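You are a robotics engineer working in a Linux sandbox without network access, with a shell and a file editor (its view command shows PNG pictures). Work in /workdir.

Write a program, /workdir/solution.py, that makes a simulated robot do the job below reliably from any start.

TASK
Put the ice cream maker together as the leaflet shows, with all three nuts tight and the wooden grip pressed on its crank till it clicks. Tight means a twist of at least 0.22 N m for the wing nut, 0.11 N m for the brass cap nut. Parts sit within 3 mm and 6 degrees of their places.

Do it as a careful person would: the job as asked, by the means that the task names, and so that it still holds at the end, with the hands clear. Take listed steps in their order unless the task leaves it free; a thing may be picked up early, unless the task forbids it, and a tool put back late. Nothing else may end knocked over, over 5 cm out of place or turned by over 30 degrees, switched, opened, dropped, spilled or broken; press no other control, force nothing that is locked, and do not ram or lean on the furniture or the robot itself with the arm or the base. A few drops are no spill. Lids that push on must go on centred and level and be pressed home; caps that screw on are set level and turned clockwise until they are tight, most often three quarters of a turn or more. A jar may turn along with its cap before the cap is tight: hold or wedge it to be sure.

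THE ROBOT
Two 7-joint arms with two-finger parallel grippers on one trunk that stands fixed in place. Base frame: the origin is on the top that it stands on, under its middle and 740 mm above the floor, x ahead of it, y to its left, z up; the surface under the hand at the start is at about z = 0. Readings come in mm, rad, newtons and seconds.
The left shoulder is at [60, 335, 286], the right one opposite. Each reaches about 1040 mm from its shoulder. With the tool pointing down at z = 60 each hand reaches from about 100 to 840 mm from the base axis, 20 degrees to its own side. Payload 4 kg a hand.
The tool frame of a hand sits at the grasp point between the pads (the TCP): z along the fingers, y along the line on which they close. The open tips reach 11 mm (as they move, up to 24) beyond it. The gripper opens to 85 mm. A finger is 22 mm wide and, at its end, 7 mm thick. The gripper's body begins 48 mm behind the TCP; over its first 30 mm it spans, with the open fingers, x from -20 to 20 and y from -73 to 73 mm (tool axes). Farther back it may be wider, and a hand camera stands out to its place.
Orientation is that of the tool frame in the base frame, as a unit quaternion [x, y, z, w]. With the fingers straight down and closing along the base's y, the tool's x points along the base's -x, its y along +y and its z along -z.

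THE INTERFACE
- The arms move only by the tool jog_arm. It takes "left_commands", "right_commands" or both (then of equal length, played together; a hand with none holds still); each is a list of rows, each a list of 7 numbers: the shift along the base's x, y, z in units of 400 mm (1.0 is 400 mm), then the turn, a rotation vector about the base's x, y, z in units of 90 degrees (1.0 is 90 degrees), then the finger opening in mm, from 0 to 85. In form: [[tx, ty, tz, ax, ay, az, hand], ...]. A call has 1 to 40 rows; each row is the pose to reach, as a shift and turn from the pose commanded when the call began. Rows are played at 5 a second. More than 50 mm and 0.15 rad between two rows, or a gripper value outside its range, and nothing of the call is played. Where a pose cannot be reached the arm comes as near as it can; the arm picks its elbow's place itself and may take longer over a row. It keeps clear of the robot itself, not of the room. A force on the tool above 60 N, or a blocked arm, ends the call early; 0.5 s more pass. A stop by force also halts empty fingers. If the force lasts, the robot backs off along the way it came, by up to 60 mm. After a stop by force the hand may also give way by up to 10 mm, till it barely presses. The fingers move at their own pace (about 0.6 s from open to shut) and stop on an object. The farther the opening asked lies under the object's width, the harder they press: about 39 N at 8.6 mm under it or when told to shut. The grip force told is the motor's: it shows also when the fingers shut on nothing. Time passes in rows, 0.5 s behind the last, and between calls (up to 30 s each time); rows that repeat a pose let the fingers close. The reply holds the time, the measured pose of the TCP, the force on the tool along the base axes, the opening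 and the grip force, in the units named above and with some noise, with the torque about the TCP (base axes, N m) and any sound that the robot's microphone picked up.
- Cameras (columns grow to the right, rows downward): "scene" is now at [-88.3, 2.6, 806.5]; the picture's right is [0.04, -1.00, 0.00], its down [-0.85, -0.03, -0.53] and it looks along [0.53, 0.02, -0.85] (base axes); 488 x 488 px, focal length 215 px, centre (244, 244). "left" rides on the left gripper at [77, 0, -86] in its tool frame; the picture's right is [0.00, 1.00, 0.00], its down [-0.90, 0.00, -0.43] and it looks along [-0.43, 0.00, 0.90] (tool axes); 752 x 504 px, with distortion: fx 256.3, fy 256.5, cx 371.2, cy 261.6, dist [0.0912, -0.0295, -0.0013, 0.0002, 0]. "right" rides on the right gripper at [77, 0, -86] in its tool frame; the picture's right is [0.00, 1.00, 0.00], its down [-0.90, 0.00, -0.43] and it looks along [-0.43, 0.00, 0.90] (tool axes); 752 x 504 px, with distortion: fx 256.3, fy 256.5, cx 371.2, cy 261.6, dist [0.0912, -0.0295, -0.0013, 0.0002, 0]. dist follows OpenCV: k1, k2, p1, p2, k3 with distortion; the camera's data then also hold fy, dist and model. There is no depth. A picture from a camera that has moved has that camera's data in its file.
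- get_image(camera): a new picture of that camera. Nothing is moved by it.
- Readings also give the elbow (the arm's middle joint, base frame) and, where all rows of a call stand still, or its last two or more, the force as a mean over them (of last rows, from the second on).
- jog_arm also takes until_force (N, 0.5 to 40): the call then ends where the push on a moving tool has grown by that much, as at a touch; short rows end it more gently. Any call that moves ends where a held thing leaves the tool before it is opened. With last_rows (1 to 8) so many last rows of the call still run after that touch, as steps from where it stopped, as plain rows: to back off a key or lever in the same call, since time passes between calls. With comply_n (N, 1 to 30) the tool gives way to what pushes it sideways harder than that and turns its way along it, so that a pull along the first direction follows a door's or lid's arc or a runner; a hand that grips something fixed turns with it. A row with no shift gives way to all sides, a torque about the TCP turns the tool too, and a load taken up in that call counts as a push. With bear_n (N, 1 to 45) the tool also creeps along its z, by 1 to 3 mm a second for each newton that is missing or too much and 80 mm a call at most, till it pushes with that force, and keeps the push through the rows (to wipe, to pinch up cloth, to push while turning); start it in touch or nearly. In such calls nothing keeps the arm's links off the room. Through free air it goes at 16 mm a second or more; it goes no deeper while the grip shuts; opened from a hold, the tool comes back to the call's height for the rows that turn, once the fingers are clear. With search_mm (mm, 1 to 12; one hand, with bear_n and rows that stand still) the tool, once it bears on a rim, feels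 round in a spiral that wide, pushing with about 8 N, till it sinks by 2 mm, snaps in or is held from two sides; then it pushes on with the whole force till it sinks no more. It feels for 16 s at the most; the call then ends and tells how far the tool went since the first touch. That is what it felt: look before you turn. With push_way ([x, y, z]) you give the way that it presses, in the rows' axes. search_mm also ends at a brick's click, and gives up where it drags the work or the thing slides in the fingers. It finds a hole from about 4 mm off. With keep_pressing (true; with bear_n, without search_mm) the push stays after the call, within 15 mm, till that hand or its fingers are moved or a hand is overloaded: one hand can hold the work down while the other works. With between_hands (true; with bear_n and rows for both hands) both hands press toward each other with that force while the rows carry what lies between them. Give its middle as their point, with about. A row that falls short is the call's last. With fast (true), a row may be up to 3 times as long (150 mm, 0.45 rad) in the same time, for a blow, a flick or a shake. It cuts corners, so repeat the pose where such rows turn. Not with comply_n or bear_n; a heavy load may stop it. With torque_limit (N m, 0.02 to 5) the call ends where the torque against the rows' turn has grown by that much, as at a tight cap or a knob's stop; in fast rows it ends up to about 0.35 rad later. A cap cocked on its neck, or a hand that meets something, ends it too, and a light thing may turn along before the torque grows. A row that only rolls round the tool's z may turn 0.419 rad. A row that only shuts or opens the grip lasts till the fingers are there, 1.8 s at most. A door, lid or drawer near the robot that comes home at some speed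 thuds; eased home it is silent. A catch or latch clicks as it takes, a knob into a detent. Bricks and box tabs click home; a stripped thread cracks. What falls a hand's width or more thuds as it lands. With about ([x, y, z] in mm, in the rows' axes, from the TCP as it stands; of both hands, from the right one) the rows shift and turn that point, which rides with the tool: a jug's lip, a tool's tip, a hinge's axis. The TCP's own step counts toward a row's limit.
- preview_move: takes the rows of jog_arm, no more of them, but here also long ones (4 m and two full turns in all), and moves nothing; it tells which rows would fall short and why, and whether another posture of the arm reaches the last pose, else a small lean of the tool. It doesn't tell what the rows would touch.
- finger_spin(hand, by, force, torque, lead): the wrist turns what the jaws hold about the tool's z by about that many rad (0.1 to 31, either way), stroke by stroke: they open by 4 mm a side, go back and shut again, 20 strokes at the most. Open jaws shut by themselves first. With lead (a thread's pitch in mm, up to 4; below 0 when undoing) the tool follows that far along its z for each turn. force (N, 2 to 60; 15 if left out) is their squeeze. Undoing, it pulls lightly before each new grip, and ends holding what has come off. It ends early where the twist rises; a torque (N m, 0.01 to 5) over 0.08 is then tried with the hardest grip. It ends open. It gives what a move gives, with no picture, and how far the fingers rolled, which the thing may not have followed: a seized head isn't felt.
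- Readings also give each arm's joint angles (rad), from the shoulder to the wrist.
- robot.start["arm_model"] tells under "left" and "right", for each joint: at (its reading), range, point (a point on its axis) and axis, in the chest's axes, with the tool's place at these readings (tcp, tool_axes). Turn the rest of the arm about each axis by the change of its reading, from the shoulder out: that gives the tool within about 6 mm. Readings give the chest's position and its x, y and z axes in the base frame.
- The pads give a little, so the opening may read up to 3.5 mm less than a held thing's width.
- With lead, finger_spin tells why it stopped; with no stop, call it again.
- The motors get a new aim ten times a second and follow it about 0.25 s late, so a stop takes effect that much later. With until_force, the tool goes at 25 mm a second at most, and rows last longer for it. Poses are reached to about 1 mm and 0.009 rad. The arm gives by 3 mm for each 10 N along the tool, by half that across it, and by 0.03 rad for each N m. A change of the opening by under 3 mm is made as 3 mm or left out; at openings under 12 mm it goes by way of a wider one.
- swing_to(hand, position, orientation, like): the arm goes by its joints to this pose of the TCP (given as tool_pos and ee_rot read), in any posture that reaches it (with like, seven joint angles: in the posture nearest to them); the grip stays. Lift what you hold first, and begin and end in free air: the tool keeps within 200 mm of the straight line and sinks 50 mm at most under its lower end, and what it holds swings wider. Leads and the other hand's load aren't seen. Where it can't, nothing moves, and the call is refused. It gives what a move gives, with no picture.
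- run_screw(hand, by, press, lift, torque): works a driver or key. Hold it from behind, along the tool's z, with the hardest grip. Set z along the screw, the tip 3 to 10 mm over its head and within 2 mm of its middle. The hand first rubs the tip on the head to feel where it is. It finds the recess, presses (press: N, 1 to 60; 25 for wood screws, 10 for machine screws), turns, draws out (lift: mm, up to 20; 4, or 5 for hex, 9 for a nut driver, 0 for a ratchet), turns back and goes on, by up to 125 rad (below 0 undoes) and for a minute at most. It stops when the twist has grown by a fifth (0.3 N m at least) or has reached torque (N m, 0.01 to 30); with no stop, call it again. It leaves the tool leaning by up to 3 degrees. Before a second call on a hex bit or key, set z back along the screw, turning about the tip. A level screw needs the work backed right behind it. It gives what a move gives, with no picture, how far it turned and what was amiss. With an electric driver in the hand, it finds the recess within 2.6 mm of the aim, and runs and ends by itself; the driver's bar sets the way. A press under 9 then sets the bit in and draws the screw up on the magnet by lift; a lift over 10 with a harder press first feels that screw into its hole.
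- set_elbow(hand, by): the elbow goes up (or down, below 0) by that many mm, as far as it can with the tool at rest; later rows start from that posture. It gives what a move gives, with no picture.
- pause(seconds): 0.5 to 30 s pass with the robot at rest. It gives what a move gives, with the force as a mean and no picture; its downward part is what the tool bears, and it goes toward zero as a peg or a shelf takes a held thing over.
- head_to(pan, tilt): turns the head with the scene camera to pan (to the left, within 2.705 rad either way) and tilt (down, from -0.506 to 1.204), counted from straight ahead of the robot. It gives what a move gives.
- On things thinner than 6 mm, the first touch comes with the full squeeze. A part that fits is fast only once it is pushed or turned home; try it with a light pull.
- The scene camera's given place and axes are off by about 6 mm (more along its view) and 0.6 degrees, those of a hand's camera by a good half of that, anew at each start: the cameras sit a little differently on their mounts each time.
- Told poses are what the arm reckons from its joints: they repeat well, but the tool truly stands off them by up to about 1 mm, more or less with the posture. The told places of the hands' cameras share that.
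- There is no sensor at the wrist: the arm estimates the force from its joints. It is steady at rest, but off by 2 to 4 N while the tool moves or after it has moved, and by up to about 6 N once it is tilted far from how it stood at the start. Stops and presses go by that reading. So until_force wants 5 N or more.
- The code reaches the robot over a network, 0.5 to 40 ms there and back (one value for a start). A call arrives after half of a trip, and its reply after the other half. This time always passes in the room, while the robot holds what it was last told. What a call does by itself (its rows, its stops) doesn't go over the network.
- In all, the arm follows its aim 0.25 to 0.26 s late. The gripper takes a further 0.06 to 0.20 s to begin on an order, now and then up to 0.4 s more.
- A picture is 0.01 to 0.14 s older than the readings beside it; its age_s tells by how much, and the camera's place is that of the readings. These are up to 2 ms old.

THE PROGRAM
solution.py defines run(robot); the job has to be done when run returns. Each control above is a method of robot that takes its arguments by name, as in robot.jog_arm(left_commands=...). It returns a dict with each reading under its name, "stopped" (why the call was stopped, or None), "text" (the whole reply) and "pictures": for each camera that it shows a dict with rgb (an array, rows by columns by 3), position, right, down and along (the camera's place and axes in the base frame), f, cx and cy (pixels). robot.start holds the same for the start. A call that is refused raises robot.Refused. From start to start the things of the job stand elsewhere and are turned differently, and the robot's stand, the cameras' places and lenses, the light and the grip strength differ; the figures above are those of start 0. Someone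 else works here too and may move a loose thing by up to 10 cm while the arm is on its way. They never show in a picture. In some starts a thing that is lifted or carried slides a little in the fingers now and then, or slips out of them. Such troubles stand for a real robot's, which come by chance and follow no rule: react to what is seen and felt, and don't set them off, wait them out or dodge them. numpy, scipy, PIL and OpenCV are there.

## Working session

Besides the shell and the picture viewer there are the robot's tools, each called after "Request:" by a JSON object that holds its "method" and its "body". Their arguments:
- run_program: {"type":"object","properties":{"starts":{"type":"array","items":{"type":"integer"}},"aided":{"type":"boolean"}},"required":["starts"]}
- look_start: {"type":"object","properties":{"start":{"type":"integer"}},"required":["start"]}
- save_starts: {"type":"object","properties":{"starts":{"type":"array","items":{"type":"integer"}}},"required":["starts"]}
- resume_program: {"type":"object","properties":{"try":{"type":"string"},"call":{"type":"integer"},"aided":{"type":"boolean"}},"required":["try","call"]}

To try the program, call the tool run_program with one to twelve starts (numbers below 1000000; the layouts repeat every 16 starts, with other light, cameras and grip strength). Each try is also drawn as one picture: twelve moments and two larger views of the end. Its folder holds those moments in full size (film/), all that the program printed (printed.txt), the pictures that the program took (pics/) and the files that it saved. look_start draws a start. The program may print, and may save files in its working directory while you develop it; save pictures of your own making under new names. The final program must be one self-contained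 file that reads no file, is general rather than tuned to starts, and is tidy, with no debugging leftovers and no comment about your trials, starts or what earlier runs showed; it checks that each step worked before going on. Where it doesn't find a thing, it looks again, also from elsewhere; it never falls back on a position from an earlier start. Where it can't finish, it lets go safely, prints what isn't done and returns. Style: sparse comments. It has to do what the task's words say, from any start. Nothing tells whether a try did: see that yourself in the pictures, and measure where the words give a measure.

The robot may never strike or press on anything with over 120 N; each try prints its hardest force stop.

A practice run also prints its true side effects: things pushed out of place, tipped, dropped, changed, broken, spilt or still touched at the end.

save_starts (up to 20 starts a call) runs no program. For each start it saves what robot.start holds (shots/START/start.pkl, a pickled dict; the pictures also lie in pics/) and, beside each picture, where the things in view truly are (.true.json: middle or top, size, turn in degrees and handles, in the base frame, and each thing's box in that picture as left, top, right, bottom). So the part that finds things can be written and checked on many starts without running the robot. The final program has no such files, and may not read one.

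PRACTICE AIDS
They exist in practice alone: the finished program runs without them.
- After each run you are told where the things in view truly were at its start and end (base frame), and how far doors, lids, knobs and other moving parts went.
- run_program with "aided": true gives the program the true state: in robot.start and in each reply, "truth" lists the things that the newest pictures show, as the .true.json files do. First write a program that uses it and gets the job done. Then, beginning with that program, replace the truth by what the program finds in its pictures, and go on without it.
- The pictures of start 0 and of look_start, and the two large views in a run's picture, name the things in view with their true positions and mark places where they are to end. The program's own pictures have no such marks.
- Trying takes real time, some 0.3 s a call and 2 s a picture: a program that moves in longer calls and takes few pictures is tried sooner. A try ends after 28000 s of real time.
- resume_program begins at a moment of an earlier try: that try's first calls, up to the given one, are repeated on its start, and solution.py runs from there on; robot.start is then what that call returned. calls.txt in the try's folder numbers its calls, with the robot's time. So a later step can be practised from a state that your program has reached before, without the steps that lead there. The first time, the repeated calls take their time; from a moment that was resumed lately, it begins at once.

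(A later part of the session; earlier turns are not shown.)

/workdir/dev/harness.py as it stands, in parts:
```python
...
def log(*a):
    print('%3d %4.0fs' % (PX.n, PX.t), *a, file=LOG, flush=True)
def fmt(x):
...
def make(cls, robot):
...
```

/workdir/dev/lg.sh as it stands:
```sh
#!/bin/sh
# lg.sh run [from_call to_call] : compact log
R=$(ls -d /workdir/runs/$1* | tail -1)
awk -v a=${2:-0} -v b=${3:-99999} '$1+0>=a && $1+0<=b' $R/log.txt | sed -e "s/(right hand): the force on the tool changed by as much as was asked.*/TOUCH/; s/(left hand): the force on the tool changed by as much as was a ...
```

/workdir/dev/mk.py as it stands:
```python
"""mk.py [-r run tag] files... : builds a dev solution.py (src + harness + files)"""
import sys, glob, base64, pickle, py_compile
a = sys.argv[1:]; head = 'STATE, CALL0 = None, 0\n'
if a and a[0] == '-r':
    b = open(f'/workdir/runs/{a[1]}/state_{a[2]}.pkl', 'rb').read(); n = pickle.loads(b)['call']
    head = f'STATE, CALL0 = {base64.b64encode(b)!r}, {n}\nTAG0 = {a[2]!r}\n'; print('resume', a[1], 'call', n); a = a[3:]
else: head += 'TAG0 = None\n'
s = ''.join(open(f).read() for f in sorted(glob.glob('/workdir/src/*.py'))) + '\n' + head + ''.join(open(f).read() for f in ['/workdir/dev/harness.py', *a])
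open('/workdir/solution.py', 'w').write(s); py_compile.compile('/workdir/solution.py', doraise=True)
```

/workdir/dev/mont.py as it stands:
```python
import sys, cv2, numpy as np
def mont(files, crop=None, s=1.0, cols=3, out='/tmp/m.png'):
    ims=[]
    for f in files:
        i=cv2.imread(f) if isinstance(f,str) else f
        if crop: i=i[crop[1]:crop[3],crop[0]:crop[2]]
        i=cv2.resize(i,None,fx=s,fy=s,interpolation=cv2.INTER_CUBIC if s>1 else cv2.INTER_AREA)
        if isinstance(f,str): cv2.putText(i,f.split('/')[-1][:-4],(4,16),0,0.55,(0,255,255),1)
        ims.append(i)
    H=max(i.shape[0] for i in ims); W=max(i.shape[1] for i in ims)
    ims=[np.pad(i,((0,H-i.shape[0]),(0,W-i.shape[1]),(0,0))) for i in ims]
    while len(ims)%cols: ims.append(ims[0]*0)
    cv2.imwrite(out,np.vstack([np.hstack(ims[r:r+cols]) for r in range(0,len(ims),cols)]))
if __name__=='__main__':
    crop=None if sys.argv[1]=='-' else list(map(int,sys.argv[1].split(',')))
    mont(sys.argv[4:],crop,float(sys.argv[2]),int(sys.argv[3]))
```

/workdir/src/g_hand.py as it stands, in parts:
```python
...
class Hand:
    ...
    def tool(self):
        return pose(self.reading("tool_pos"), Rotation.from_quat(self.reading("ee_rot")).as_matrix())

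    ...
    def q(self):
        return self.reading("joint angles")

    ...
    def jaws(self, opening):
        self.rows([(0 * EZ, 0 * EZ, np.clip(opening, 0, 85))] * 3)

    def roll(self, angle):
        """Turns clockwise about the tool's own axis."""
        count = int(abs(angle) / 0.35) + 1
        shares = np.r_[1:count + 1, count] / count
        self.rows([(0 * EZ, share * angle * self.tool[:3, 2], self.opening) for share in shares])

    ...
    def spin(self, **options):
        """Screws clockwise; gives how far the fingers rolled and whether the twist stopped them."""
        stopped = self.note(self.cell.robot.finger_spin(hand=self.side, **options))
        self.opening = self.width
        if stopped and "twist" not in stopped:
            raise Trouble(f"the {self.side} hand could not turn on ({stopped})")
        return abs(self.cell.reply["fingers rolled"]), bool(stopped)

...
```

Request:
{"method": "run_program", "body": {"starts": [26,17,20], "aided": true}}

```text
start 26: the program ran to its end; ended at 1620 s after 530 calls; force stops 0; side effects: none; picture: runs/038_start26/film.png
truly, at the start (base frame, mm): ice cream pail middle [311.0, -170.0, 104.0], turned 135.0 degrees; cream can middle [135.0, -48.0, 78.0], turned 133.0 degrees; dasher middle [330.0, 24.0, 32.0], turned 75.0 degrees; can lid middle [498.0, -294.0, 21.0], turned 135.0 degrees; cross frame middle [674.0, -339.0, 29.0], turned 44.0 degrees; crank arm middle [569.0, -234.0, 26.0], turned 135.0 degrees; wing nut middle [721.0, -374.0, 8.0], turned 110.0 degrees; wing nut middle [655.0, -130.0, 16.0], turned 25.0 degrees; brass cap nut middle [534.0, -43.0, 10.0], turned -162.0 degrees; crank grip middle [717.0, -167.0, 16.0], turned 45.0 degrees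; ice cream maker leaflet middle [370.0, -550.0, 133.0], turned 139.0 degrees
truly, at the end (base frame, mm): ice cream pail middle [303.0, -162.0, 104.0], turned 138.0 degrees; cream can middle [301.0, -162.0, 89.0], turned -63.0 degrees; dasher middle [302.0, -163.0, 123.0], turned -124.0 degrees; can lid middle [301.0, -162.0, 166.0], turned 138.0 degrees; cross frame middle [302.0, -162.0, 192.0], turned 138.0 degrees; crank arm middle [569.0, -234.0, 26.0], turned 135.0 degrees; wing nut middle [221.0, -88.0, 206.0], turned 147.0 degrees; brass cap nut middle [534.0, -43.0, 10.0], turned -162.0 degrees; crank grip middle [717.0, -167.0, 16.0], turned 45.0 degrees; ice cream maker leaflet middle [370.0, -550.0, 133.0], turned 139.0 degrees
truly, parts that move: toaster browning dial turns from 0 (shut) to 250 (open) degrees: 100 at the start, 100 to 100 on the way, 100 at the end; toaster cancel button slides from 0 (shut) to 2 (open) mm: -0 at the start, -0 to -0 on the way, -0 at the end
Trouble in tightening wing nut 1: the wing nut is not to be made out
Trouble in tightening wing nut 1: the left hand could not turn on (the grip shut on nothing)
Trouble in tightening wing nut 1: the wing nut turns without getting tight
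Trouble in tightening wing nut 1: the wing nut turns without getting tight
Not done: tightening wing nut 1, tightening wing nut 2, putting the crank on, tightening the cap nut, pressing the grip on

start 17: the program ran to its end; ended at 736 s after 352 calls; force stops 0; side effects: none; picture: runs/038_start17/film.png
truly, at the start (base frame, mm): ice cream pail middle [346.0, -134.0, 104.0], turned 135.0 degrees; cream can middle [173.0, 32.0, 81.0], turned 9.0 degrees; dasher middle [325.0, -3.0, 32.0], turned -79.0 degrees; can lid middle [518.0, -282.0, 21.0], turned 36.0 degrees; cross frame middle [687.0, -298.0, 29.0], turned -135.0 degrees; crank arm middle [626.0, -250.0, 26.0], turned 131.0 degrees; wing nut middle [787.0, -281.0, 8.0], turned -107.0 degrees; wing nut middle [741.0, -185.0, 16.0], turned -128.0 degrees; brass cap nut middle [626.0, -94.0, 18.0], turned -150.0 degrees; crank grip middle [677.0, -52.0, 16.0], turned 21.0 degrees; ice cream maker leaflet middle [399.0, -529.0, 133.0], turned 136.0 degrees
truly, at the end (base frame, mm): ice cream pail middle [346.0, -134.0, 104.0], turned 135.0 degrees; cream can middle [346.0, -136.0, 89.0], turned -27.0 degrees; dasher middle [347.0, -135.0, 123.0], turned 143.0 degrees; can lid middle [346.0, -136.0, 166.0], turned 97.0 degrees; cross frame middle [347.0, -134.0, 192.0], turned -45.0 degrees; crank arm middle [626.0, -250.0, 26.0], turned 131.0 degrees; wing nut middle [787.0, -281.0, 8.0], turned -107.0 degrees; wing nut middle [710.0, -420.0, 8.0], turned -150.0 degrees; crank grip middle [677.0, -52.0, 16.0], turned 21.0 degrees; ice cream parts board middle [626.0, -237.0, 9.0], turned 135.0 degrees; toaster browning dial middle [920.0, -539.0, 38.0], turned to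 100.0 degrees (shut 0.0, open 250.0); toaster cancel button middle [965.0, -499.0, 38.0], slid to -0.0 (shut 0.0, open 2.0); ice cream maker leaflet middle [399.0, -529.0, 133.0], turned 136.0 degrees; toaster lever middle [1019.0, -595.0, 126.0], slid to -0.0 (shut 0.0, open 76.0); toaster middle [1041.0, -617.0, 95.0], turned -135.0 degrees
truly, parts that move: toaster browning dial turns from 0 (shut) to 250 (open) degrees: 100 at the start, 100 to 100 on the way, 100 at the end; toaster cancel button slides from 0 (shut) to 2 (open) mm: -0 at the start, -0 to -0 on the way, -0 at the end; toaster lever slides from 0 (shut) to 76 (open) mm: -0 at the start, -0 to -0 on the way, -0 at the end
Trouble in tightening wing nut 1: no way to bring the wing nut there
Trouble in tightening wing nut 1: no way to bring the wing nut there
Trouble in tightening wing nut 1: no way to bring the wing nut there
Trouble in tightening wing nut 1: no way to bring the wing nut there
lution.py", line 2350, in truths
    log('   TRUTH', [(t['name'].split()[-1], *t['centre'], t['yaw'], t['tilt']) for t in PX.get_image(camera='scene')['truth'] if t['centre'][2] > 60 and 'leaflet' not in t['name']])
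                                                           ~^^^^^^^
KeyError: 'yaw'

start 20: the program ran to its end; ended at 354 s after 132 calls; force stops 0; side effects: none; picture: runs/038_start20/film.png
truly, at the start (base frame, mm): ice cream pail middle [265.0, -101.0, 104.0], turned -135.0 degrees; cream can middle [104.0, 156.0, 81.0], turned 143.0 degrees; dasher middle [74.0, 75.0, 36.0], turned -109.0 degrees; can lid middle [482.0, -261.0, 21.0], turned 93.0 degrees; cross frame middle [676.0, -249.0, 29.0], turned -134.0 degrees; crank arm middle [574.0, -166.0, 26.0], turned 131.0 degrees; wing nut middle [495.0, 147.0, 8.0], turned -106.0 degrees; wing nut middle [539.0, 37.0, 8.0], turned 132.0 degrees; brass cap nut middle [562.0, -73.0, 18.0], turned 166.0 degrees; crank grip middle [488.0, -43.0, 12.0], turned -89.0 degrees; ice cream parts board middle [209.0, 180.0, 9.0], turned 135.0 degrees; ice cream maker leaflet middle [376.0, -483.0, 133.0], turned 135.0 degrees
truly, at the end (base frame, mm): ice cream pail middle [265.0, -101.0, 104.0], turned -135.0 degrees; cream can middle [267.0, -101.0, 89.0], turned -112.0 degrees; dasher middle [74.0, 75.0, 36.0], turned -109.0 degrees; can lid middle [482.0, -261.0, 21.0], turned 93.0 degrees; cross frame middle [676.0, -249.0, 29.0], turned -134.0 degrees; crank arm middle [574.0, -166.0, 26.0], turned 131.0 degrees; wing nut middle [495.0, 147.0, 8.0], turned -106.0 degrees; wing nut middle [539.0, 37.0, 8.0], turned 132.0 degrees; brass cap nut middle [562.0, -73.0, 18.0], turned 166.0 degrees; crank grip middle [488.0, -43.0, 12.0], turned -89.0 degrees; ice cream maker leaflet middle [376.0, -483.0, 133.0], turned 135.0 degrees
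Trouble in putting the dasher in: no free way for the left arm
Trouble in putting the dasher in: no free way for the left arm
Trouble in putting the dasher in: no free way for the left arm
Trouble in putting the dasher in: no free way for the left arm
Not done: putting the dasher in, pressing the lid on, putting the frame on, tightening wing nut 1, tightening wing nut 2, putting the crank on, tightening the cap nut, pressing the grip on
```

```bash
cd /workdir; ls -d runs/038*; for r in runs/038*; do echo $r; grep -E '=====|TROUBLE|END' $r/log.txt | cut -c1-150; done
```

```text
runs/038_start17
runs/038_start20
runs/038_start26
runs/038_start17
  0    0s ===== 0 finding the parts
 37  117s ===== 1 putting the can in
 72  181s ===== 2 putting the dasher in
120  293s ===== 3 pressing the lid on
164  367s ===== 4 putting the frame on
205  438s ===== 5 tightening wing nut 1
229  493s !!!!! TROUBLE no way to bring the wing nut there
266  571s !!!!! TROUBLE no way to bring the wing nut there
303  648s !!!!! TROUBLE no way to bring the wing nut there
340  724s !!!!! TROUBLE no way to bring the wing nut there
351  736s END cpu 72
runs/038_start20
  0    0s ===== 0 finding the parts
 39  121s ===== 1 putting the can in
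 71  183s ===== 2 putting the dasher in
 83  208s pick TROUBLE no free way for the left arm
 83  208s !!!!! TROUBLE no free way for the left arm
 99  256s pick TROUBLE no free way for the left arm
 99  256s !!!!! TROUBLE no free way for the left arm
115  305s pick TROUBLE no free way for the left arm
115  305s !!!!! TROUBLE no free way for the left arm
131  354s pick TROUBLE no free way for the left arm
131  354s !!!!! TROUBLE no free way for the left arm
132  354s END cpu 37
runs/038_start26
  0    0s ===== 0 finding the parts
 39  127s ===== 1 putting the can in
 78  199s ===== 2 putting the dasher in
126  301s ===== 3 pressing the lid on
166  364s ===== 4 putting the frame on
204  435s ===== 5 tightening wing nut 1
281  620s !!!!! TROUBLE the wing nut is not to be made out
400 1298s !!!!! TROUBLE the left hand could not turn on (the grip shut on nothing)
455 1415s !!!!! TROUBLE the wing nut turns without getting tight
524 1601s !!!!! TROUBLE the wing nut turns without getting tight
529 1620s END cpu 81
```

```bash
cd /workdir; for r in runs/038*; do stat -c '%n %y' $r/log.txt $r/state_s0.pkl; done; X='jog_arm|study' dev/lg.sh 038_start26 39 205
```

```text
runs/038_start17/log.txt 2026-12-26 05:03:48.895120568 +0000
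runs/038_start17/state_s0.pkl 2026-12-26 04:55:24.765000565 +0000
runs/038_start20/log.txt 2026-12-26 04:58:04.945189207 +0000
runs/038_start20/state_s0.pkl 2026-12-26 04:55:23.440951574 +0000
runs/038_start26/log.txt 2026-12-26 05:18:23.007663395 +0000
runs/038_start26/state_s0.pkl 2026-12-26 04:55:26.253703936 +0000
 39 127s TRUTH [('pail', 311.0, -170.0, 104.0, 135.0, 0), ('can', 135.0, -48.0, 78.0, 133.0, 8)]
 39 127s STATE s0 call 39
 39 127s ===== 1 putting the can in
 48 145s plan can -> [5] left cost 0.1 lean 8/2 pinch [ 34.8 -34.8 135. ] w2 at [-0. 0. 12.8] final 
 63 170s check_hold -> . can pinch at [-0.2 -0.6 13.9] axis [ 0.002 0.007 -1. ] w 3.2 sup 0.91 
 63 170s pick can -> True 
 64 173s REFUSED swing_to it found no way there; nothing moved
 70 186s check_hold -> . can pinch at [-0.1 -0.7 14. ] axis [ 0.003 0.004 -1. ] w 3.2 sup 0.92 
 70 186s find_pail -> None [ 309.2 -170.1 0.1] z[0.001 0. 1. ] yaw -45.0 
 73 195s feed -> [ 309.2 -170.1 16.1] z[0.001 0. 1. ] yaw 150.0 held at [ 309.4 -170.3 15.4] z[0.001 0.003 1. ] yaw 149.9 
 77 199s locate can -> True [ 308.5 -169.7 16. ] z[0.002 0.001 1. ] yaw 149.9 sup 0.96 like 0.91 
 78 199s TRUTH [('pail', 311.0, -170.0, 104.0, 135.0, 0), ('can', 310.0, -170.0, 89.0, -66.0, 0)]
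 78 199s STATE s1 call 78
 78 199s ===== 2 putting the dasher in
 89 221s plan dasher -> [5] right cost 2.7 lean 45/-0 pinch [ 0. 0. 168.] w10 at [ 0. 0. 12.9] final 
106 263s check_hold -> . dasher pinch at [-0.2 0.2 15.6] axis [-0.704 0.004 -0.71 ] w 10.0 sup 0.91 
106 263s pick dasher -> True 
112 278s check_hold -> . dasher pinch at [-0.5 0. 16.1] axis [-0.706 0. -0.708] w 10.0 sup 0.86 
112 278s find_pail -> None [ 311. -171.2 0.1] z[ 0.001 -0.001 1. ] yaw -44.7 
113 280s locate can -> False [ 310.3 -170.8 16.1] z[ 0.002 -0.001 1. ] yaw 150.2 sup 0.00 like 0.00 
116 285s feed -> [ 310.4 -170.8 19.6] z[ 0.001 -0.001 1. ] yaw 53.3 held at [ 309.5 -170.9 131.4] z[ 0.006 -0.002 1. ] yaw 52.9 
118 291s feed -> [ 310.4 -170.8 19.6] z[ 0.001 -0.001 1. ] yaw 53.3 held at [ 309.6 -170.8 36.4] z[ 0.006 -0.001 1. ] yaw 53.3 
121 297s feed -> [ 310.4 -170.8 19.6] z[ 0.001 -0.001 1. ] yaw 53.3 held at [ 309.7 -170.7 19.3] z[0.003 0.001 1. ] yaw 53.4 
125 301s locate dasher -> True [ 310.1 -171.3 19.6] z[0.02 0.057 0.998] yaw 52.8 sup 0.69 like 0.45 
126 301s TRUTH [('pail', 311.0, -170.0, 104.0, 135.0, 0), ('can', 310.0, -170.0, 89.0, -66.0, 0), ('dasher', 312.0, -163.0, 123.0, -127.0, 4)]
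126 301s STATE s2 call 126
126 301s ===== 3 pressing the lid on
136 319s plan lid -> [5] right cost 1.1 lean 0/0 pinch [ 0. 0. 19.] w29 at [ 0. 0. 17.6] final (2.4s)
146 334s check_hold -> . lid pinch at [ 0.6 0.1 16.7] axis [-0.004 0.011 -1. ] w 28.1 sup 0.91 
146 334s pick lid -> True 
152 343s check_hold -> . lid pinch at [ 0.5 0. 16.7] axis [-0.004 0.007 -1. ] w 28.1 sup 0.91 
152 343s find_pail -> None [ 309.4 -169.8 0.2] z[0.002 0.001 1. ] yaw -45.1 
153 345s locate can -> False [ 308.7 -169.4 16.2] z[0.003 0.002 1. ] yaw 149.9 sup 0.00 like 0.00 
153 345s pin_top -> . [ 312.2 -155.6 226.7] from [ 2.2 14. 0. ] eye [ -1.5 -16.9 195.1] 
157 352s feed -> [ 312.2 -155.6 153.2] z[0.002 0.001 1. ] yaw -0.1 held at [ 311.9 -156.1 197.5] z[0.003 0.008 1. ] yaw 0.1 
160 358s feed -> [ 309. -169.3 153.2] z[0.002 0.001 1. ] yaw -0.1 held at [ 309.4 -168.5 154.1] z[-0.003 -0.006 1. ] yaw 0.1 
165 364s locate lid -> True [ 308.2 -168.8 153.2] z[0.003 0.001 1. ] yaw 0.1 sup 0.91 like 0.90 
166 364s TRUTH [('pail', 311.0, -170.0, 104.0, 135.0, 0), ('can', 310.0, -170.0, 89.0, -66.0, 0), ('dasher', 310.0, -168.0, 123.0, -127.0, 1), ('lid', 310.0, -168.0, 166.
166 364s STATE s3 call 166
166 364s ===== 4 putting the frame on
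175 390s plan frame -> [5] right cost 0.2 lean 6/0 pinch [ 0. 0. 13.] w35 at [ 0. 0. 14.5] final 
185 407s check_hold -> . frame pinch at [ 0.3 -0. 15. ] axis [-0.103 -0.005 -0.995] w 33.2 sup 0.86 
185 407s pick frame -> True 
190 415s check_hold -> . frame pinch at [ 0.3 -0.1 15.1] axis [-0.103 -0.004 -0.995] w 33.2 sup 0.89 
190 415s find_pail -> None [ 309.5 -169.8 0.4] z[ 0.005 -0.001 1. ] yaw -45.1 
191 416s locate lid -> True [ 309.7 -168.1 153.4] z[ 0.005 -0.001 1. ] yaw 0.1 sup 0.54 like 0.26 
195 422s feed -> [ 309.7 -168.1 181.4] z[ 0.005 -0.001 1. ] yaw -45.1 held at [ 310.2 -167.7 219.2] z[-0.002 0.003 1. ] yaw -44.9 
199 432s feed -> [ 310.4 -170. 181.4] z[ 0.005 -0.001 1. ] yaw -45.1 held at [ 311.2 -170.1 181.5] z[ 0.002 -0.001 1. ] yaw -45.0 
203 435s locate frame -> True [ 310.4 -170.6 181.4] z[ 0.005 -0.002 1. ] yaw -45.0 sup 0.89 like 0.88 
204 435s TRUTH [('pail', 311.0, -170.0, 104.0, 135.0, 0), ('can', 310.0, -170.0, 89.0, -66.0, 0), ('dasher', 310.0, -170.0, 123.0, -127.0, 0), ('lid', 310.0, -169.0, 166.
204 435s STATE s4 call 204
204 435s ===== 5 tightening wing nut 1
```

```bash
cd /workdir; dev/lg.sh 038_start26 205 402 | awk '!/finger_spin/ || ++n%6==1'
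```

```text
209 442s study wing nut -> [1] [ 649.3 -119.9 16.5] z[ 0.418 -0.909 -0. ] yaw 24.7 like 0.85 
212 448s study wing nut -> [2] [ 649.2 -119.5 16.5] z[ 0.427 -0.904 0. ] yaw 25.3 like 0.83 0.76 
212 448s plan wing nut -> [5] right cost 5.9 lean 30/-0 pinch [ 0. 0. 17.] w38 at [ 3.5 0. 18.6] [395. 75. 0.] yaw -150.0 
216 456s study wing nut -> [3] [ 649.2 -119.4 16.5] z[ 0.424 -0.905 0.001] yaw 25.1 like 0.83 0.75 0.65 (1.6s)
218 461s jog_arm r uf8 [658.1, -139.8, 34.4] F [0.3, -0.2, 0.9] Mz 0.0 w 58.5 
222 465s check_hold -> . wing nut pinch at [ 3.6 -0. 18.7] axis [ 0.873 0.018 -0.488] w 38.8 sup 0.82 
222 465s pick wing nut -> True (2.0s)
227 480s check_hold -> . wing nut pinch at [ 3.8 0. 18.5] axis [ 0.867 0.025 -0.497] w 38.8 sup 0.90 
229 484s jog_arm r uf6 [404.5, 59.8, 22.8] F [1.6, -0.9, 2.5] Mz 0.07 w 38.8 
237 496s study wing nut -> [1] [395.1 74.5 0. ] yaw -149.4 like 0.65 
240 505s study wing nut -> [1] [385.6 85.5 8.6] z[-0.374 -0.927 -0. ] yaw 158.0 like 0.09 0.40 (2.1s)
243 516s study wing nut -> () [385.6 85.5 8.6] z[-0.374 -0.927 -0. ] yaw 158.0 like 0.40 0.15 (3.6s)
270 593s survey -> [7] (5.4s)
273 604s study wing nut -> [1] [394.7 75. 0. ] yaw 30.0 like 0.64 
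278 615s study wing nut -> [1] [393.6 74.5 0. ] yaw 28.7 like 0.61 0.41 (2.1s)
281 620s study wing nut -> [1] [387.1 85.9 8.5] z[-0.382 -0.924 -0. ] yaw -22.5 like 0.11 0.46 (3.3s)
281 620s !!!!! TROUBLE the wing nut is not to be made out
286 633s study pail -> [1] [ 311. -169.5 0.1] z[-0. -0.001 1. ] yaw -45.0 like 0.87 
289 638s study pail -> [2] [ 310.9 -170. 0.1] z[ 0.001 -0.001 1. ] yaw -45.0 like 0.87 0.81 
289 638s locate frame -> True [ 312.3 -171.2 181.2] z[ 0.001 -0.001 1. ] yaw -45.0 sup 0.91 like 0.89 
289 638s find_pail -> None [ 312.3 -171.2 0. ] yaw -45.0 
294 652s study wing nut -> [1] [394. 74.8 0. ] yaw 29.0 like 0.76 
297 657s study wing nut -> [2] [394.1 74.9 0. ] yaw 29.3 like 0.75 0.48 
297 657s plan wing nut -> [5] left cost 0.1 lean 0/-0 pinch [0. 0. 9.] w17 at [ 0. 0. 18.3] final 
303 670s study wing nut -> [3] [394.3 74.8 0. ] yaw 29.9 like 0.71 0.45 0.72 (1.5s)
305 676s jog_arm l uf8 [394.9, 75.1, 27.4] F [-1.4, 0.1, 0.3] Mz 0.07 w 37.6 
309 680s check_hold -> . wing nut pinch at [ 0.3 -0. 18.4] axis [ 0.003 -0.002 -1. ] w 16.3 sup 0.86 
309 680s pick wing nut -> True (2.0s)
315 688s check_hold -> . wing nut pinch at [ 0.4 0. 18.4] axis [-0.002 0. -1. ] w 16.3 sup 0.81 
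315 688s locate frame -> True [ 311.1 -171.1 181.3] z[0. 0.001 1. ] yaw -45.0 sup 0.87 like 0.81 
315 688s find_pail -> None [ 311.1 -171.1 0. ] yaw -45.0 
316 690s pin_top -> . [233.1 -92.6 207. ] from [-0.2 0.8 0. ] eye [ 1.6 -1.7 147.4] 
318 696s jog_arm l uf7 [233.1, -92.5, 227.9] F [-0.3, 1.5, 4.7] Mz 0.08 w 16.3 
318 696s feed -> [233.1 -92.6 200.6] yaw -45.0 held at [232.8 -92.2 200.5] z[0.003 0.001 1. ] yaw -44.9 
322 700s locate wing nut -> True [232.6 -92.5 200.6] yaw -45.0 sup 0.83 like 0.73 
326 703s locate wing nut -> True [232.6 -92.7 200.6] yaw -44.5 sup 0.82 like 0.72 
328 707s jog_arm l uf8 [232.6, -92.8, 227.3] F [-0.3, -1.7, 2.2] Mz 0.04 w 45.6 
330 723s finger_spin l  [232.3, -92.3, 226.5] F [-0.5, -0.4, 0.9] Mz 0.09 w 25.7 {rolled: 1.571, 'strokes': 2}
342 832s finger_spin l  [232.0, -92.3, 224.3] F [-0.1, -0.3, 1.0] Mz -0.02 w 27.5 {rolled: 1.571, 'strokes': 2}
354 941s finger_spin l  [231.6, -91.3, 223.4] F [0.7, -0.4, 1.7] Mz -0.06 w 27.5 {rolled: 1.571, 'strokes': 2}
366 1050s finger_spin l  [230.8, -90.3, 221.2] F [1.0, -0.1, 0.3] Mz -0.03 w 27.2 {rolled: 1.571, 'strokes': 2}
381 1161s finger_spin l  [230.0, -89.6, 219.0] F [-1.1, -0.2, 0.0] Mz -0.01 w 27.2 {rolled: 1.571, 'strokes': 2}
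397 1280s finger_spin l  [227.8, -86.5, 219.8] F [0.2, -0.4, 0.1] Mz -0.21 w 47.3 {rolled: 1.571, 'strokes': 2}
400 1298s !!!!! TROUBLE the left hand could not turn on (the grip shut on nothing)
```

```bash
cd /workdir; dev/lg.sh 038_start26 329 530 | grep -E 'finger_spin|locate wing|TROUBLE' | awk '{print}' | cut -c1-140 | awk 'NR<8 || NR>22'; echo; dev/lg.sh 026 | head -24; dev/lg.sh 033 | head -30
```

```text
330 723s finger_spin l  [232.3, -92.3, 226.5] F [-0.5, -0.4, 0.9] Mz 0.09 w 25.7 {rolled: 1.571, 'strokes': 2}
332 737s finger_spin l  [233.1, -94.1, 228.3] F [0.1, 0.1, 0.7] Mz -0.06 w 27.5 {rolled: 1.571, 'strokes': 2}
334 759s finger_spin l  [232.5, -92.4, 225.3] F [-0.1, -0.7, 1.8] Mz 0.03 w 27.5 {rolled: 1.571, 'strokes': 2}
336 774s finger_spin l  [232.4, -92.4, 226.4] F [0.1, -0.9, 0.9] Mz -0.05 w 26.4 {rolled: 1.571, 'strokes': 2}
338 796s finger_spin l  [232.1, -92.2, 225.6] F [1.2, 0.2, 1.9] Mz -0.01 w 27.5 {rolled: 1.571, 'strokes': 2}
340 811s finger_spin l  [232.9, -93.0, 226.5] F [0.1, -1.5, 1.1] Mz -0.05 w 27.5 {rolled: 1.571, 'strokes': 2}
342 832s finger_spin l  [232.0, -92.3, 224.3] F [-0.1, -0.3, 1.0] Mz -0.02 w 27.5 {rolled: 1.571, 'strokes': 2}
376 1124s finger_spin l  [232.0, -89.7, 219.8] F [0.4, 0.6, 1.3] Mz -0.19 w 27.2 {rolled: 1.571, 'strokes': 2}
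378 1139s finger_spin l  [232.0, -91.2, 220.0] F [0.5, -0.8, 0.5] Mz -0.1 w 26.4 {rolled: 1.571, 'strokes': 2}
381 1161s finger_spin l  [230.0, -89.6, 219.0] F [-1.1, -0.2, 0.0] Mz -0.01 w 27.2 {rolled: 1.571, 'strokes': 2}
383 1176s finger_spin l  [230.6, -91.4, 219.7] F [1.1, -0.7, 1.3] Mz -0.06 w 26.4 {rolled: 1.571, 'strokes': 2}
385 1198s finger_spin l  [229.9, -87.8, 219.0] F [0.5, -1.7, 1.3] Mz 0.03 w 27.2 {rolled: 1.571, 'strokes': 2}
389 1214s finger_spin l  [230.5, -91.1, 219.1] F [0.3, -0.6, 1.6] Mz -0.06 w 26.4 {rolled: 1.571, 'strokes': 2}
393 1237s finger_spin l  [230.1, -87.8, 220.5] F [-0.8, 0.0, 0.6] Mz -0.07 w 27.2 {rolled: 1.571, 'strokes': 2}
395 1252s finger_spin l  [229.9, -90.4, 219.8] F [0.8, -0.4, 0.7] Mz -0.11 w 26.4 {rolled: 1.571, 'strokes': 2}
397 1280s finger_spin l  [227.8, -86.5, 219.8] F [0.2, -0.4, 0.1] Mz -0.21 w 47.3 {rolled: 1.571, 'strokes': 2}
400 1298s finger_spin l  [232.7, -92.2, 217.6] F [-1.8, -1.4, 0.8] Mz -0.07 w 17.7 the grip shut on nothing {rolled: 0.524, 'strokes': 1}
400 1298s !!!!! TROUBLE the left hand could not turn on (the grip shut on nothing)
414 1319s locate wing nut -> False [224.8 -85.4 190.9] yaw 46.3 sup 0.41 like 0.20 
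419 1332s locate wing nut -> True [223.2 -84.7 190.9] yaw 5.0 sup 0.53 like 0.26 
423 1336s locate wing nut -> True [220.3 -86.6 190.9] yaw -23.8 sup 0.73 like 0.59 
429 1353s finger_spin l  [225.3, -83.4, 221.0] F [0.0, -1.1, 1.2] Mz -0.09 w 25.7 {rolled: 1.571, 'strokes': 2}
435 1365s finger_spin l  [224.9, -85.4, 221.0] F [1.2, -0.8, 0.6] Mz -0.01 w 56.8 {rolled: 1.571, 'strokes': 2}
439 1377s finger_spin l  [225.3, -84.6, 220.9] F [0.1, -1.3, 1.2] Mz -0.13 w 25.2 {rolled: 1.571, 'strokes': 2}
445 1390s finger_spin l  [224.5, -85.4, 220.3] F [-0.1, -0.1, 1.2] Mz -0.14 w 56.8 {rolled: 1.571, 'strokes': 2}
451 1404s finger_spin l  [224.4, -85.8, 220.1] F [-0.4, -0.7, 1.2] Mz -0.04 w 25.7 {rolled: 1.571, 'strokes': 2}
455 1415s finger_spin l  [224.4, -84.7, 220.0] F [-1.2, -1.5, 1.1] Mz -0.12 w 56.8 {rolled: 1.571, 'strokes': 2}
455 1415s !!!!! TROUBLE the wing nut turns without getting tight
469 1450s locate wing nut -> True [219.4 -87.6 193. ] yaw 156.7 sup 0.51 like 0.40 
475 1467s finger_spin l  [222.6, -85.9, 219.9] F [1.4, -0.5, -0.5] Mz -0.06 w 25.7 {rolled: 1.571, 'strokes': 2}
480 1480s finger_spin l  [222.9, -85.7, 219.9] F [0.5, -0.4, 1.9] Mz -0.04 w 56.8 {rolled: 1.571, 'strokes': 2}
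484 1492s finger_spin l  [223.0, -86.3, 219.6] F [-0.6, -1.0, 0.6] Mz 0.0 w 25.7 {rolled: 1.571, 'strokes': 2}
488 1504s finger_spin l  [222.7, -86.0, 219.4] F [0.4, -0.5, 0.0] Mz -0.12 w 56.8 {rolled: 1.571, 'strokes': 2}
492 1515s finger_spin l  [222.2, -87.1, 219.0] F [0.5, -1.6, 1.0] Mz -0.06 w 25.7 {rolled: 1.571, 'strokes': 2}
497 1528s finger_spin l  [222.0, -86.4, 218.9] F [0.7, -0.5, 0.7] Mz -0.04 w 56.8 {rolled: 1.571, 'strokes': 2}
501 1540s finger_spin l  [221.7, -86.9, 219.6] F [0.3, -0.1, 0.0] Mz -0.03 w 25.7 {rolled: 1.571, 'strokes': 2}
505 1552s finger_spin l  [221.5, -86.5, 219.5] F [0.2, -0.1, 0.3] Mz -0.1 w 56.8 {rolled: 1.571, 'strokes': 2}
511 1565s finger_spin l  [221.2, -86.6, 220.0] F [0.5, -0.3, 1.6] Mz -0.03 w 25.7 {rolled: 1.571, 'strokes': 2}
516 1578s finger_spin l  [221.9, -86.7, 219.1] F [0.8, -0.3, 1.4] Mz -0.08 w 56.8 {rolled: 1.571, 'strokes': 2}
520 1589s finger_spin l  [220.7, -86.9, 219.8] F [1.1, -0.1, 1.1] Mz -0.02 w 25.7 {rolled: 1.571, 'strokes': 2}
524 1601s finger_spin l  [221.4, -87.4, 219.3] F [-0.1, -0.4, 0.5] Mz -0.1 w 56.8 {rolled: 1.571, 'strokes': 2}
524 1601s !!!!! TROUBLE the wing nut turns without getting tight

335 661s pause -0.248 [0.13, 0.02, 0.09] ment: [0.13, 0.02, 0.09] | right_width: 49.6 | right_grasp_force: 0.1 | right_joint angles: [-0.731, 0.531, -1.393, 1.922, 0.56, 
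336 663s pause -0.248 [0.13, 0.02, 0.11] 
337 664s pause -0.248 [0.13, 0.01, 0.11] 
338 665s still -0.248 [0.12, 0.02, 0.1]
339 666s still -0.248 [0.14, 0.02, 0.1]
340 666s still -0.248 [0.12, 0.01, 0.11]
356 682s [(np.float64(-0.229), 0.1), (np.float64(-0.211), -0.08), (np.float64(-0.192), 0.08), (np.float64(-0.173), 0.07), (np.float64(-0.155), 0.09), (np.float64(-0.138),
372 696s [(np.float64(0.024), 0.11), (np.float64(0.009), 0.09), (np.float64(-0.01), 0.01), (np.float64(-0.026), -0.01), (np.float64(-0.044), 0.15), (np.float64(-0.059), 0
376 708s jog_arm r {'torque_limit': 0.45} [388.5, -247.9, 224.7] F [-2.4, -5.0, 1.5] Mz 0.04 w 16.3 
377 708s stroke 0 m0 -0.06 f0 [-1.6 -0.1 1.4] [([389.0, -248.0, 210.0], -144.0, 0, [198.0, 222.0])] q7 -0.185
382 722s jog_arm r {'torque_limit': 0.45} [388.4, -247.9, 224.4] F [-2.1, -3.7, 1.2] Mz 0.09 w 16.3 
383 722s stroke 1 m0 -0.02 f0 [ 1.6 -1.9 0. ] [([389.0, -248.0, 209.0], 36.0, 0, [197.0, 221.0])] q7 -0.11
388 737s jog_arm r {'torque_limit': 0.45} [388.6, -247.6, 223.5] F [-3.0, -4.6, 1.4] Mz 0.01 w 16.8 
389 737s stroke 2 m0 -0.05 f0 [0.5 0.1 0.3] [([389.0, -248.0, 208.0], -144.0, 0, [196.0, 220.0])] q7 -0.147
394 750s jog_arm r {'torque_limit': 0.45} [389.0, -247.5, 222.5] F [-0.7, -1.3, 0.7] Mz 0.06 w 16.3 
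395 750s stroke 3 m0 0.08 f0 [-1.8 0.5 0.7] [([389.0, -248.0, 208.0], 36.0, 0, [196.0, 220.0])] q7 -0.136
400 763s jog_arm r {'torque_limit': 0.45} [389.1, -247.3, 222.3] F [0.2, -0.6, -0.2] Mz 0.0 w 16.3 
401 763s stroke 4 m0 0.1 f0 [-0.7 -0.3 0.9] [([389.0, -248.0, 207.0], -144.0, 0, [195.0, 219.0])] q7 -0.134
406 776s jog_arm r {'torque_limit': 0.45} [388.9, -247.7, 221.5] F [0.3, -1.2, -0.3] Mz 0.12 w 16.3 
407 776s stroke 5 m0 0.17 f0 [-0.3 0.4 0.4] [([389.0, -248.0, 206.0], 36.0, 0, [194.0, 218.0])] q7 -0.133
412 789s jog_arm r {'torque_limit': 0.45} [388.6, -247.6, 221.3] F [-3.2, -4.6, 1.6] Mz 0.09 w 16.3 
413 789s stroke 6 m0 -0.04 f0 [ 2. -1.9 0. ] [([389.0, -248.0, 206.0], -144.0, 0, [194.0, 218.0])] q7 -0.148
415 794s STATE nut_6 call 415
418 804s jog_arm r {'torque_limit': 0.45} [389.0, -247.4, 220.0] F [-0.8, -1.3, 0.5] Mz 0.24 w 16.3 
422 0s [ 389.3 -248.2 220.4] z[-0.003 0.001 -1. ] yaw -144.1 2.292 [([389.0, -248.0, 205.0], 36.0, 0, [193.0, 217.0])]
423 816s finger_spin r  [389.3, -247.3, 220.0] F [0.1, -1.1, -0.4] Mz -0.04 w 25.7 {rolled: 1.204, 'strokes': 2}
423 816s fingers rolled: 1.204 | strokes: 2
424 816s [ 389.3 -247.3 220. ] z[-0.006 0.002 -1. ] yaw 146.8 1.438 25.7 [([389.0, -248.0, 205.0], -33.0, 0, [193.0, 217.0])]
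425 816s TRUTH pail [([312.0, -170.0, 104.0], 135.0, 0, [0.0, 207.0])]
428 831s finger_spin r  [389.4, -247.4, 219.6] F [0.6, -1.1, 0.0] Mz 0.06 w 25.7 TWIST {rolled: 0.681, 'strokes': 2}
428 831s fingers rolled: 0.681 | strokes: 2 | stopped: TWIST
429 831s [ 389.4 -247.4 219.6] z[-0.001 0.001 -1. ] yaw 92.8 0.756 25.7 [([389.0, -248.0, 205.0], -58.0, 0, [193.0, 217.0])]
430 831s TRUTH pail [([312.0, -170.0, 104.0], 135.0, 0, [0.0, 207.0])]
433 843s finger_spin r  [389.3, -247.5, 219.5] F [0.3, -0.6, 0.5] Mz -0.05 w 27.5 TWIST {rolled: 0.035, 'strokes': 2}
433 843s fingers rolled: 0.035 | strokes: 2 | stopped: TWIST
434 843s [ 389.3 -247.5 219.5] z[-0.001 0.001 -1. ] yaw 86.7 0.688 27.5 [([389.0, -248.0, 205.0], -64.0, 0, [193.0, 217.0])]
435 843s TRUTH pail [([312.0, -170.0, 104.0], 135.0, 0, [0.0, 207.0])]
438 856s finger_spin r  [389.3, -247.9, 219.4] F [-1.7, -1.0, 0.2] Mz 0.08 w 26.4 TWIST {rolled: 0.035, 'strokes': 2}
438 856s fingers rolled: 0.035 | strokes: 2 | stopped: TWIST
439 856s [ 389.3 -247.9 219.4] z[-0.004 0.002 -1. ] yaw 82.7 0.644 26.4 [([388.0, -249.0, 205.0], -68.0, 0, [193.0, 217.0])]
440 856s TRUTH pail [([312.0, -170.0, 104.0], 134.0, 0, [0.0, 207.0])]
```

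```bash
cd /workdir/runs/038_start26 && python3 /workdir/dev/mont.py - 0.7 5 v237_wingnut.jpg v240_wingnut.jpg v243_wingnut.jpg v273_wingnut.jpg v278_wingnut.jpg v281_wingnut.jpg v297_wingnut.jpg v326_loc_wingnut.jpg $(ls v4*loc_wingnut.jpg | head -2); sed -n 330,336p calls.txt | cut -c1-250
```

```text
330 723.0 s finger_spin
331 724.0 s jog_arm
332 737.2 s finger_spin
333 738.1 s jog_arm
334 759.4 s finger_spin
335 760.3 s jog_arm
336 774.2 s finger_spin
```

View /tmp/m.png

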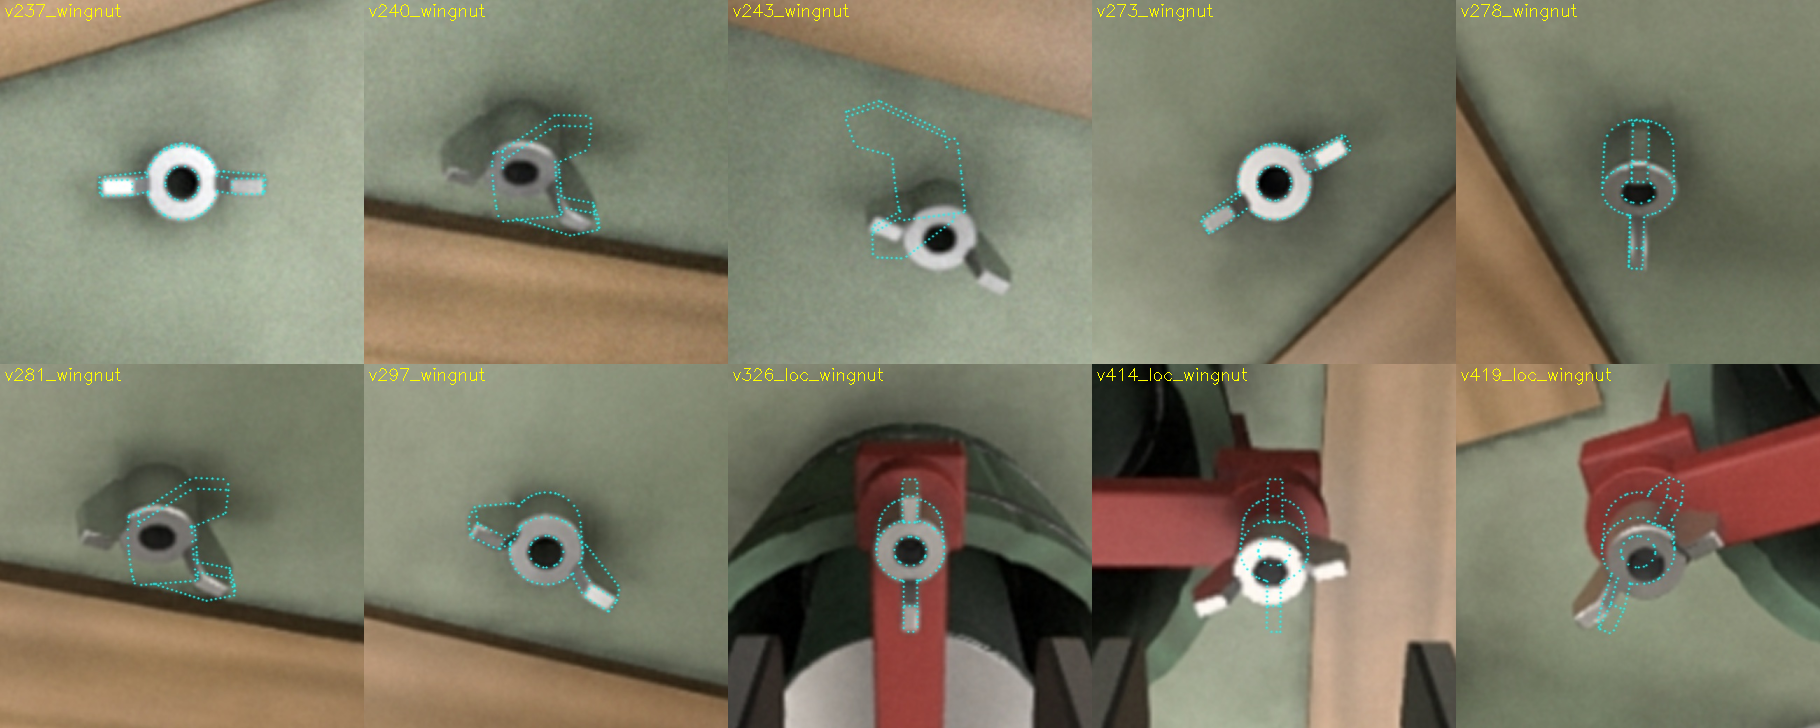

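```bash
cd /workdir; dev/lg.sh 026 415 430 | cut -c1-200; dev/lg.sh 024 300 330 | cut -c1-170; cat > /tmp/x.py <<'EOF'
def nut():
    return [(t['centre'], t['yaw']) for t in PX.get_image(camera='right')['truth'] if t['name'] == 'wing nut' and t['centre'][2] > 100]
def run(robot):
    c = make(Job, robot); h = c.hands[1]
    log(fmt(h.tool), h.q, h.width, nut())
    h.jaws(50)
    P = h.tool[:3, 3].copy()
    for k, by in enumerate([1.5, 1.5, 1.5, 1.5, 'back', 3.0, 'back', 0.5, 0.5, 2.0, 1.0]):
        if by == 'back':
            h.jaws(50)
            while h.q[6] < -0.2: h.roll(-np.pi)
            log('back', fmt(h.tool), h.q[6]); continue
        t = PX.t
        h.spin(by=by, force=30, torque=0.4, lead=1.25)
        log('by', by, 'took %.0f' % (PX.t - t), fmt(h.tool), 'q7 %.2f' % h.q[6], nut())
EOF
python3 dev/mk.py -r 024_start26 nut_on /tmp/x.py
```

```text
415 794s STATE nut_6 call 415
418 804s jog_arm r {'torque_limit': 0.45} [389.0, -247.4, 220.0] F [-0.8, -1.3, 0.5] Mz 0.24 w 16.3 
419 804s stroke 7 m0 -0.05 f0 [-1.5 0.2 -0.4] [([389.0, -248.0, 205.0], 36.0, 0, [193.0, 217.0])] q7 -0.131
421 808s STATE nut_7 call 421
424 815s jog_arm r {'torque_limit': 0.45} [389.3, -247.5, 220.0] F [0.3, -1.5, -0.6] Mz -0.17 w 16.8 row 11 (right hand): the torque grew by the amount asked; the command
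425 815s stroke 8 m0 -0.06 f0 [-0.1 -2.8 -0.7] [([389.0, -248.0, 205.0], -46.0, 0, [193.0, 217.0])] q7 1.117
425 815s STATE nut_stop call 425
427 816s step 0 -48.15767446964968 [0.35, -0.09, 0.22] [([389.0, -248.0, 205.0], -46.0, 0, [193.0, 217.0])] []
429 817s step 1 -50.92669012374323 [0.24, -0.04, 0.22] [([389.0, -248.0, 205.0], -48.0, 0, [193.0, 217.0])] []
301 600s check_hold -> . wing nut pinch at [ 0.1 -0. 18.5] axis [ 0.007 -0.007 -1. ] w 16.3 sup 0.81 
301 600s pinpoint pail -> None [ 311.3 -169.3 -0. ] z[ 0. -0.002 1. ] yaw -45.0 
306 603s TRUTH wing nut [([389.0, -249.0, 227.0], -29.0, 0, [214.0, 239.0]), ([655.0, -130.0, 16.0], 25.0, 90, [8.0, 25.0])]
307 607s jog_arm r uf6 [389.0, -247.5, 228.1] F [-1.0, 0.1, 1.2] Mz 0.11 w 16.3 row 18 TOUCH
307 607s held at [ 388.7 -247.5 200.6] z[-0. -0.001 1. ] yaw -29.6
308 607s TRUTH wing nut [([389.0, -248.0, 213.0], -29.0, 0, [201.0, 225.0]), ([655.0, -130.0, 16.0], 25.0, 90, [8.0, 25.0])]
311 610s jog_arm r {'bear_n': 6} [389.0, -247.5, 228.1] F [-3.9, -0.4, 6.1] Mz 0.11 w 16.3 
311 610s held at [ 388.7 -247.5 200.6] z[ 0.001 -0.002 1. ] yaw -29.6
311 610s q [ 0.2 0.2 -0. 1.9 0. 1. 2.4]
311 610s STATE nut_on call 311
312 613s jog_arm r {'bear_n': 6} [389.2, -247.5, 227.7] F [-1.1, -2.2, 5.3] Mz 0.18 w 16.3 
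312 613s held at [ 388.8 -247.6 200.2] z[0.014 0.012 1. ] yaw -119.4
313 613s TRUTH wing nut [([389.0, -248.0, 212.0], -119.0, 0, [200.0, 224.0]), ([655.0, -130.0, 16.0], 25.0, 90, [8.0, 25.0])]
313 613s q [ 0.4 0.2 0.1 1.9 -0. 1. 0.9]
314 616s jog_arm r {'bear_n': 6} [389.4, -247.4, 227.4] F [0.0, -1.9, 4.9] Mz 0.09 w 16.3 
314 616s held at [ 388.9 -247.5 199.9] z[0.028 0.005 1. ] yaw 150.5
315 616s TRUTH wing nut [([389.0, -248.0, 212.0], 152.0, 0, [200.0, 224.0]), ([655.0, -130.0, 16.0], 25.0, 90, [8.0, 25.0])]
315 616s q [ 0.5 0.2 0.3 1.9 -0.1 1. -0.7]
resume 024_start26 call 311
```

Request:
{"method": "resume_program", "body": {"try": "024_start26", "call": 311, "aided": true}}

```text
start 26: the program ran to its end; ended at 698 s after 24 calls; force stops 0; side effects: none; picture: runs/039_start26/film.png
truly, at the start (base frame, mm): ice cream pail middle [311.0, -170.0, 104.0], turned 135.0 degrees; cream can middle [135.0, -48.0, 78.0], turned 133.0 degrees; dasher middle [330.0, 24.0, 32.0], turned 75.0 degrees; can lid middle [498.0, -294.0, 21.0], turned 135.0 degrees; cross frame middle [674.0, -339.0, 29.0], turned 44.0 degrees; crank arm middle [569.0, -234.0, 26.0], turned 135.0 degrees; wing nut middle [721.0, -374.0, 8.0], turned 110.0 degrees; wing nut middle [655.0, -130.0, 16.0], turned 25.0 degrees; brass cap nut middle [534.0, -43.0, 10.0], turned -162.0 degrees; crank grip middle [717.0, -167.0, 16.0], turned 45.0 degrees; ice cream maker leaflet middle [370.0, -550.0, 133.0], turned 139.0 degrees
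truly, at the end (base frame, mm): ice cream pail middle [311.0, -170.0, 104.0], turned 135.0 degrees; cream can middle [311.0, -170.0, 89.0], turned -94.0 degrees; dasher middle [311.0, -170.0, 123.0], turned -120.0 degrees; can lid middle [311.0, -171.0, 166.0], turned -121.0 degrees; cross frame middle [312.0, -170.0, 192.0], turned 135.0 degrees; crank arm middle [569.0, -234.0, 26.0], turned 135.0 degrees; wing nut middle [389.0, -248.0, 210.0], turned 37.0 degrees; wing nut middle [655.0, -130.0, 16.0], turned 25.0 degrees; brass cap nut middle [534.0, -43.0, 10.0], turned -162.0 degrees; crank grip middle [717.0, -167.0, 16.0], turned 45.0 degrees; ice cream parts board middle [590.0, -272.0, 9.0], turned 135.0 degrees; ice cream maker leaflet middle [370.0, -550.0, 133.0], turned 139.0 degrees
truly, parts that move: toaster browning dial turns from 0 (shut) to 250 (open) degrees: 100 at the start, 100 to 100 on the way, 100 at the end; toaster lever slides from 0 (shut) to 76 (open) mm: -0 at the start, -0 to -0 on the way, -0 at the end
```

```bash
cd /workdir; W=200 dev/lg.sh 039
```

```text
312 0s [ 388.9 -247.4 228. ] z[-0.011 -0.001 -1. ] yaw 151.2 [ 0.2 0.2 -0. 1.9 0. 1. 2.4] 16.3 [([389.0, -248.0, 213.0], -29.0)]
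314 619s finger_spin r  [388.9, -247.3, 227.7] F [0.0, -1.3, 0.1] Mz 0.05 w 25.7 {rolled: 1.501, 'strokes': 2}
315 619s by 1.5 took 7 [ 388.9 -247.3 227.7] z[-0.008 -0.005 -1. ] yaw 65.3 q7 0.89 [([389.0, -248.0, 212.0], -115.0)]
316 626s finger_spin r  [389.2, -247.5, 227.4] F [-0.8, 0.0, 0.4] Mz 0.06 w 25.7 {rolled: 1.501, 'strokes': 2}
317 626s by 1.5 took 7 [ 389.2 -247.5 227.4] z[-0.009 -0.004 -1. ] yaw -20.7 q7 -0.58 [([389.0, -248.0, 212.0], 159.0)]
318 633s finger_spin r  [389.2, -247.5, 227.1] F [-0.4, -1.7, 0.6] Mz 0.08 w 25.7 {rolled: 1.501, 'strokes': 2}
319 633s by 1.5 took 7 [ 389.2 -247.5 227.1] z[-0.009 -0.004 -1. ] yaw -106.7 q7 -2.04 [([389.0, -248.0, 212.0], 74.0)]
320 647s finger_spin r  [389.1, -247.4, 226.8] F [-0.2, -0.5, 0.1] Mz 0.05 w 25.7 {rolled: 1.501, 'strokes': 2}
321 647s by 1.5 took 14 [ 389.1 -247.4 226.8] z[-0.012 -0.003 -1. ] yaw -132.8 q7 -2.48 [([389.0, -248.0, 211.0], 17.0)]
324 655s back [ 389. -247.7 226.6] z[-0.018 -0.004 -1. ] yaw -132.6 2.304
325 664s finger_spin r  [388.9, -247.7, 226.8] F [-0.4, -0.2, 0.2] Mz 0.05 w 26.9 {rolled: 3.002, 'strokes': 2}
326 664s by 3.0 took 9 [ 388.9 -247.7 226.8] z[-0.018 0.004 -1. ] yaw 55.3 q7 0.26 [([389.0, -248.0, 211.0], -155.0)]
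327 666s back [ 388.9 -247.6 226.7] z[-0.018 0.004 -1. ] yaw 55.3 0.257
328 672s finger_spin r  [389.0, -247.6, 226.6] F [0.3, -0.5, 0.7] Mz 0.27 w 27.5 {rolled: 0.506, 'strokes': 1}
329 672s by 0.5 took 6 [ 389. -247.6 226.6] z[-0.019 0.004 -1. ] yaw 26.5 q7 -0.07 [([389.0, -248.0, 211.0], 177.0)]
330 677s finger_spin r  [389.0, -247.5, 226.4] F [0.6, -0.9, 0.6] Mz 0.24 w 27.5 {rolled: 0.506, 'strokes': 1}
331 677s by 0.5 took 5 [ 389. -247.5 226.4] z[-0.02 0.004 -1. ] yaw -1.9 q7 -0.47 [([389.0, -248.0, 211.0], 148.0)]
332 685s finger_spin r  [388.3, -247.6, 225.7] F [0.2, -0.8, 1.5] Mz 0.01 w 26.9 {rolled: 2.007, 'strokes': 2}
333 685s by 2.0 took 8 [ 388.3 -247.6 225.7] z[-0.02 0.002 -1. ] yaw -116.7 q7 -2.30 [([389.0, -248.0, 210.0], 34.0)]
334 698s finger_spin r  [389.0, -248.0, 225.8] F [-0.9, -0.5, -0.2] Mz -0.19 w 26.9 {rolled: 0.995, 'strokes': 2}
335 698s by 1.0 took 13 [ 389. -248. 225.8] z[-0.018 0.005 -1. ] yaw -113.0 q7 -2.23 [([389.0, -248.0, 210.0], 37.0)]
```

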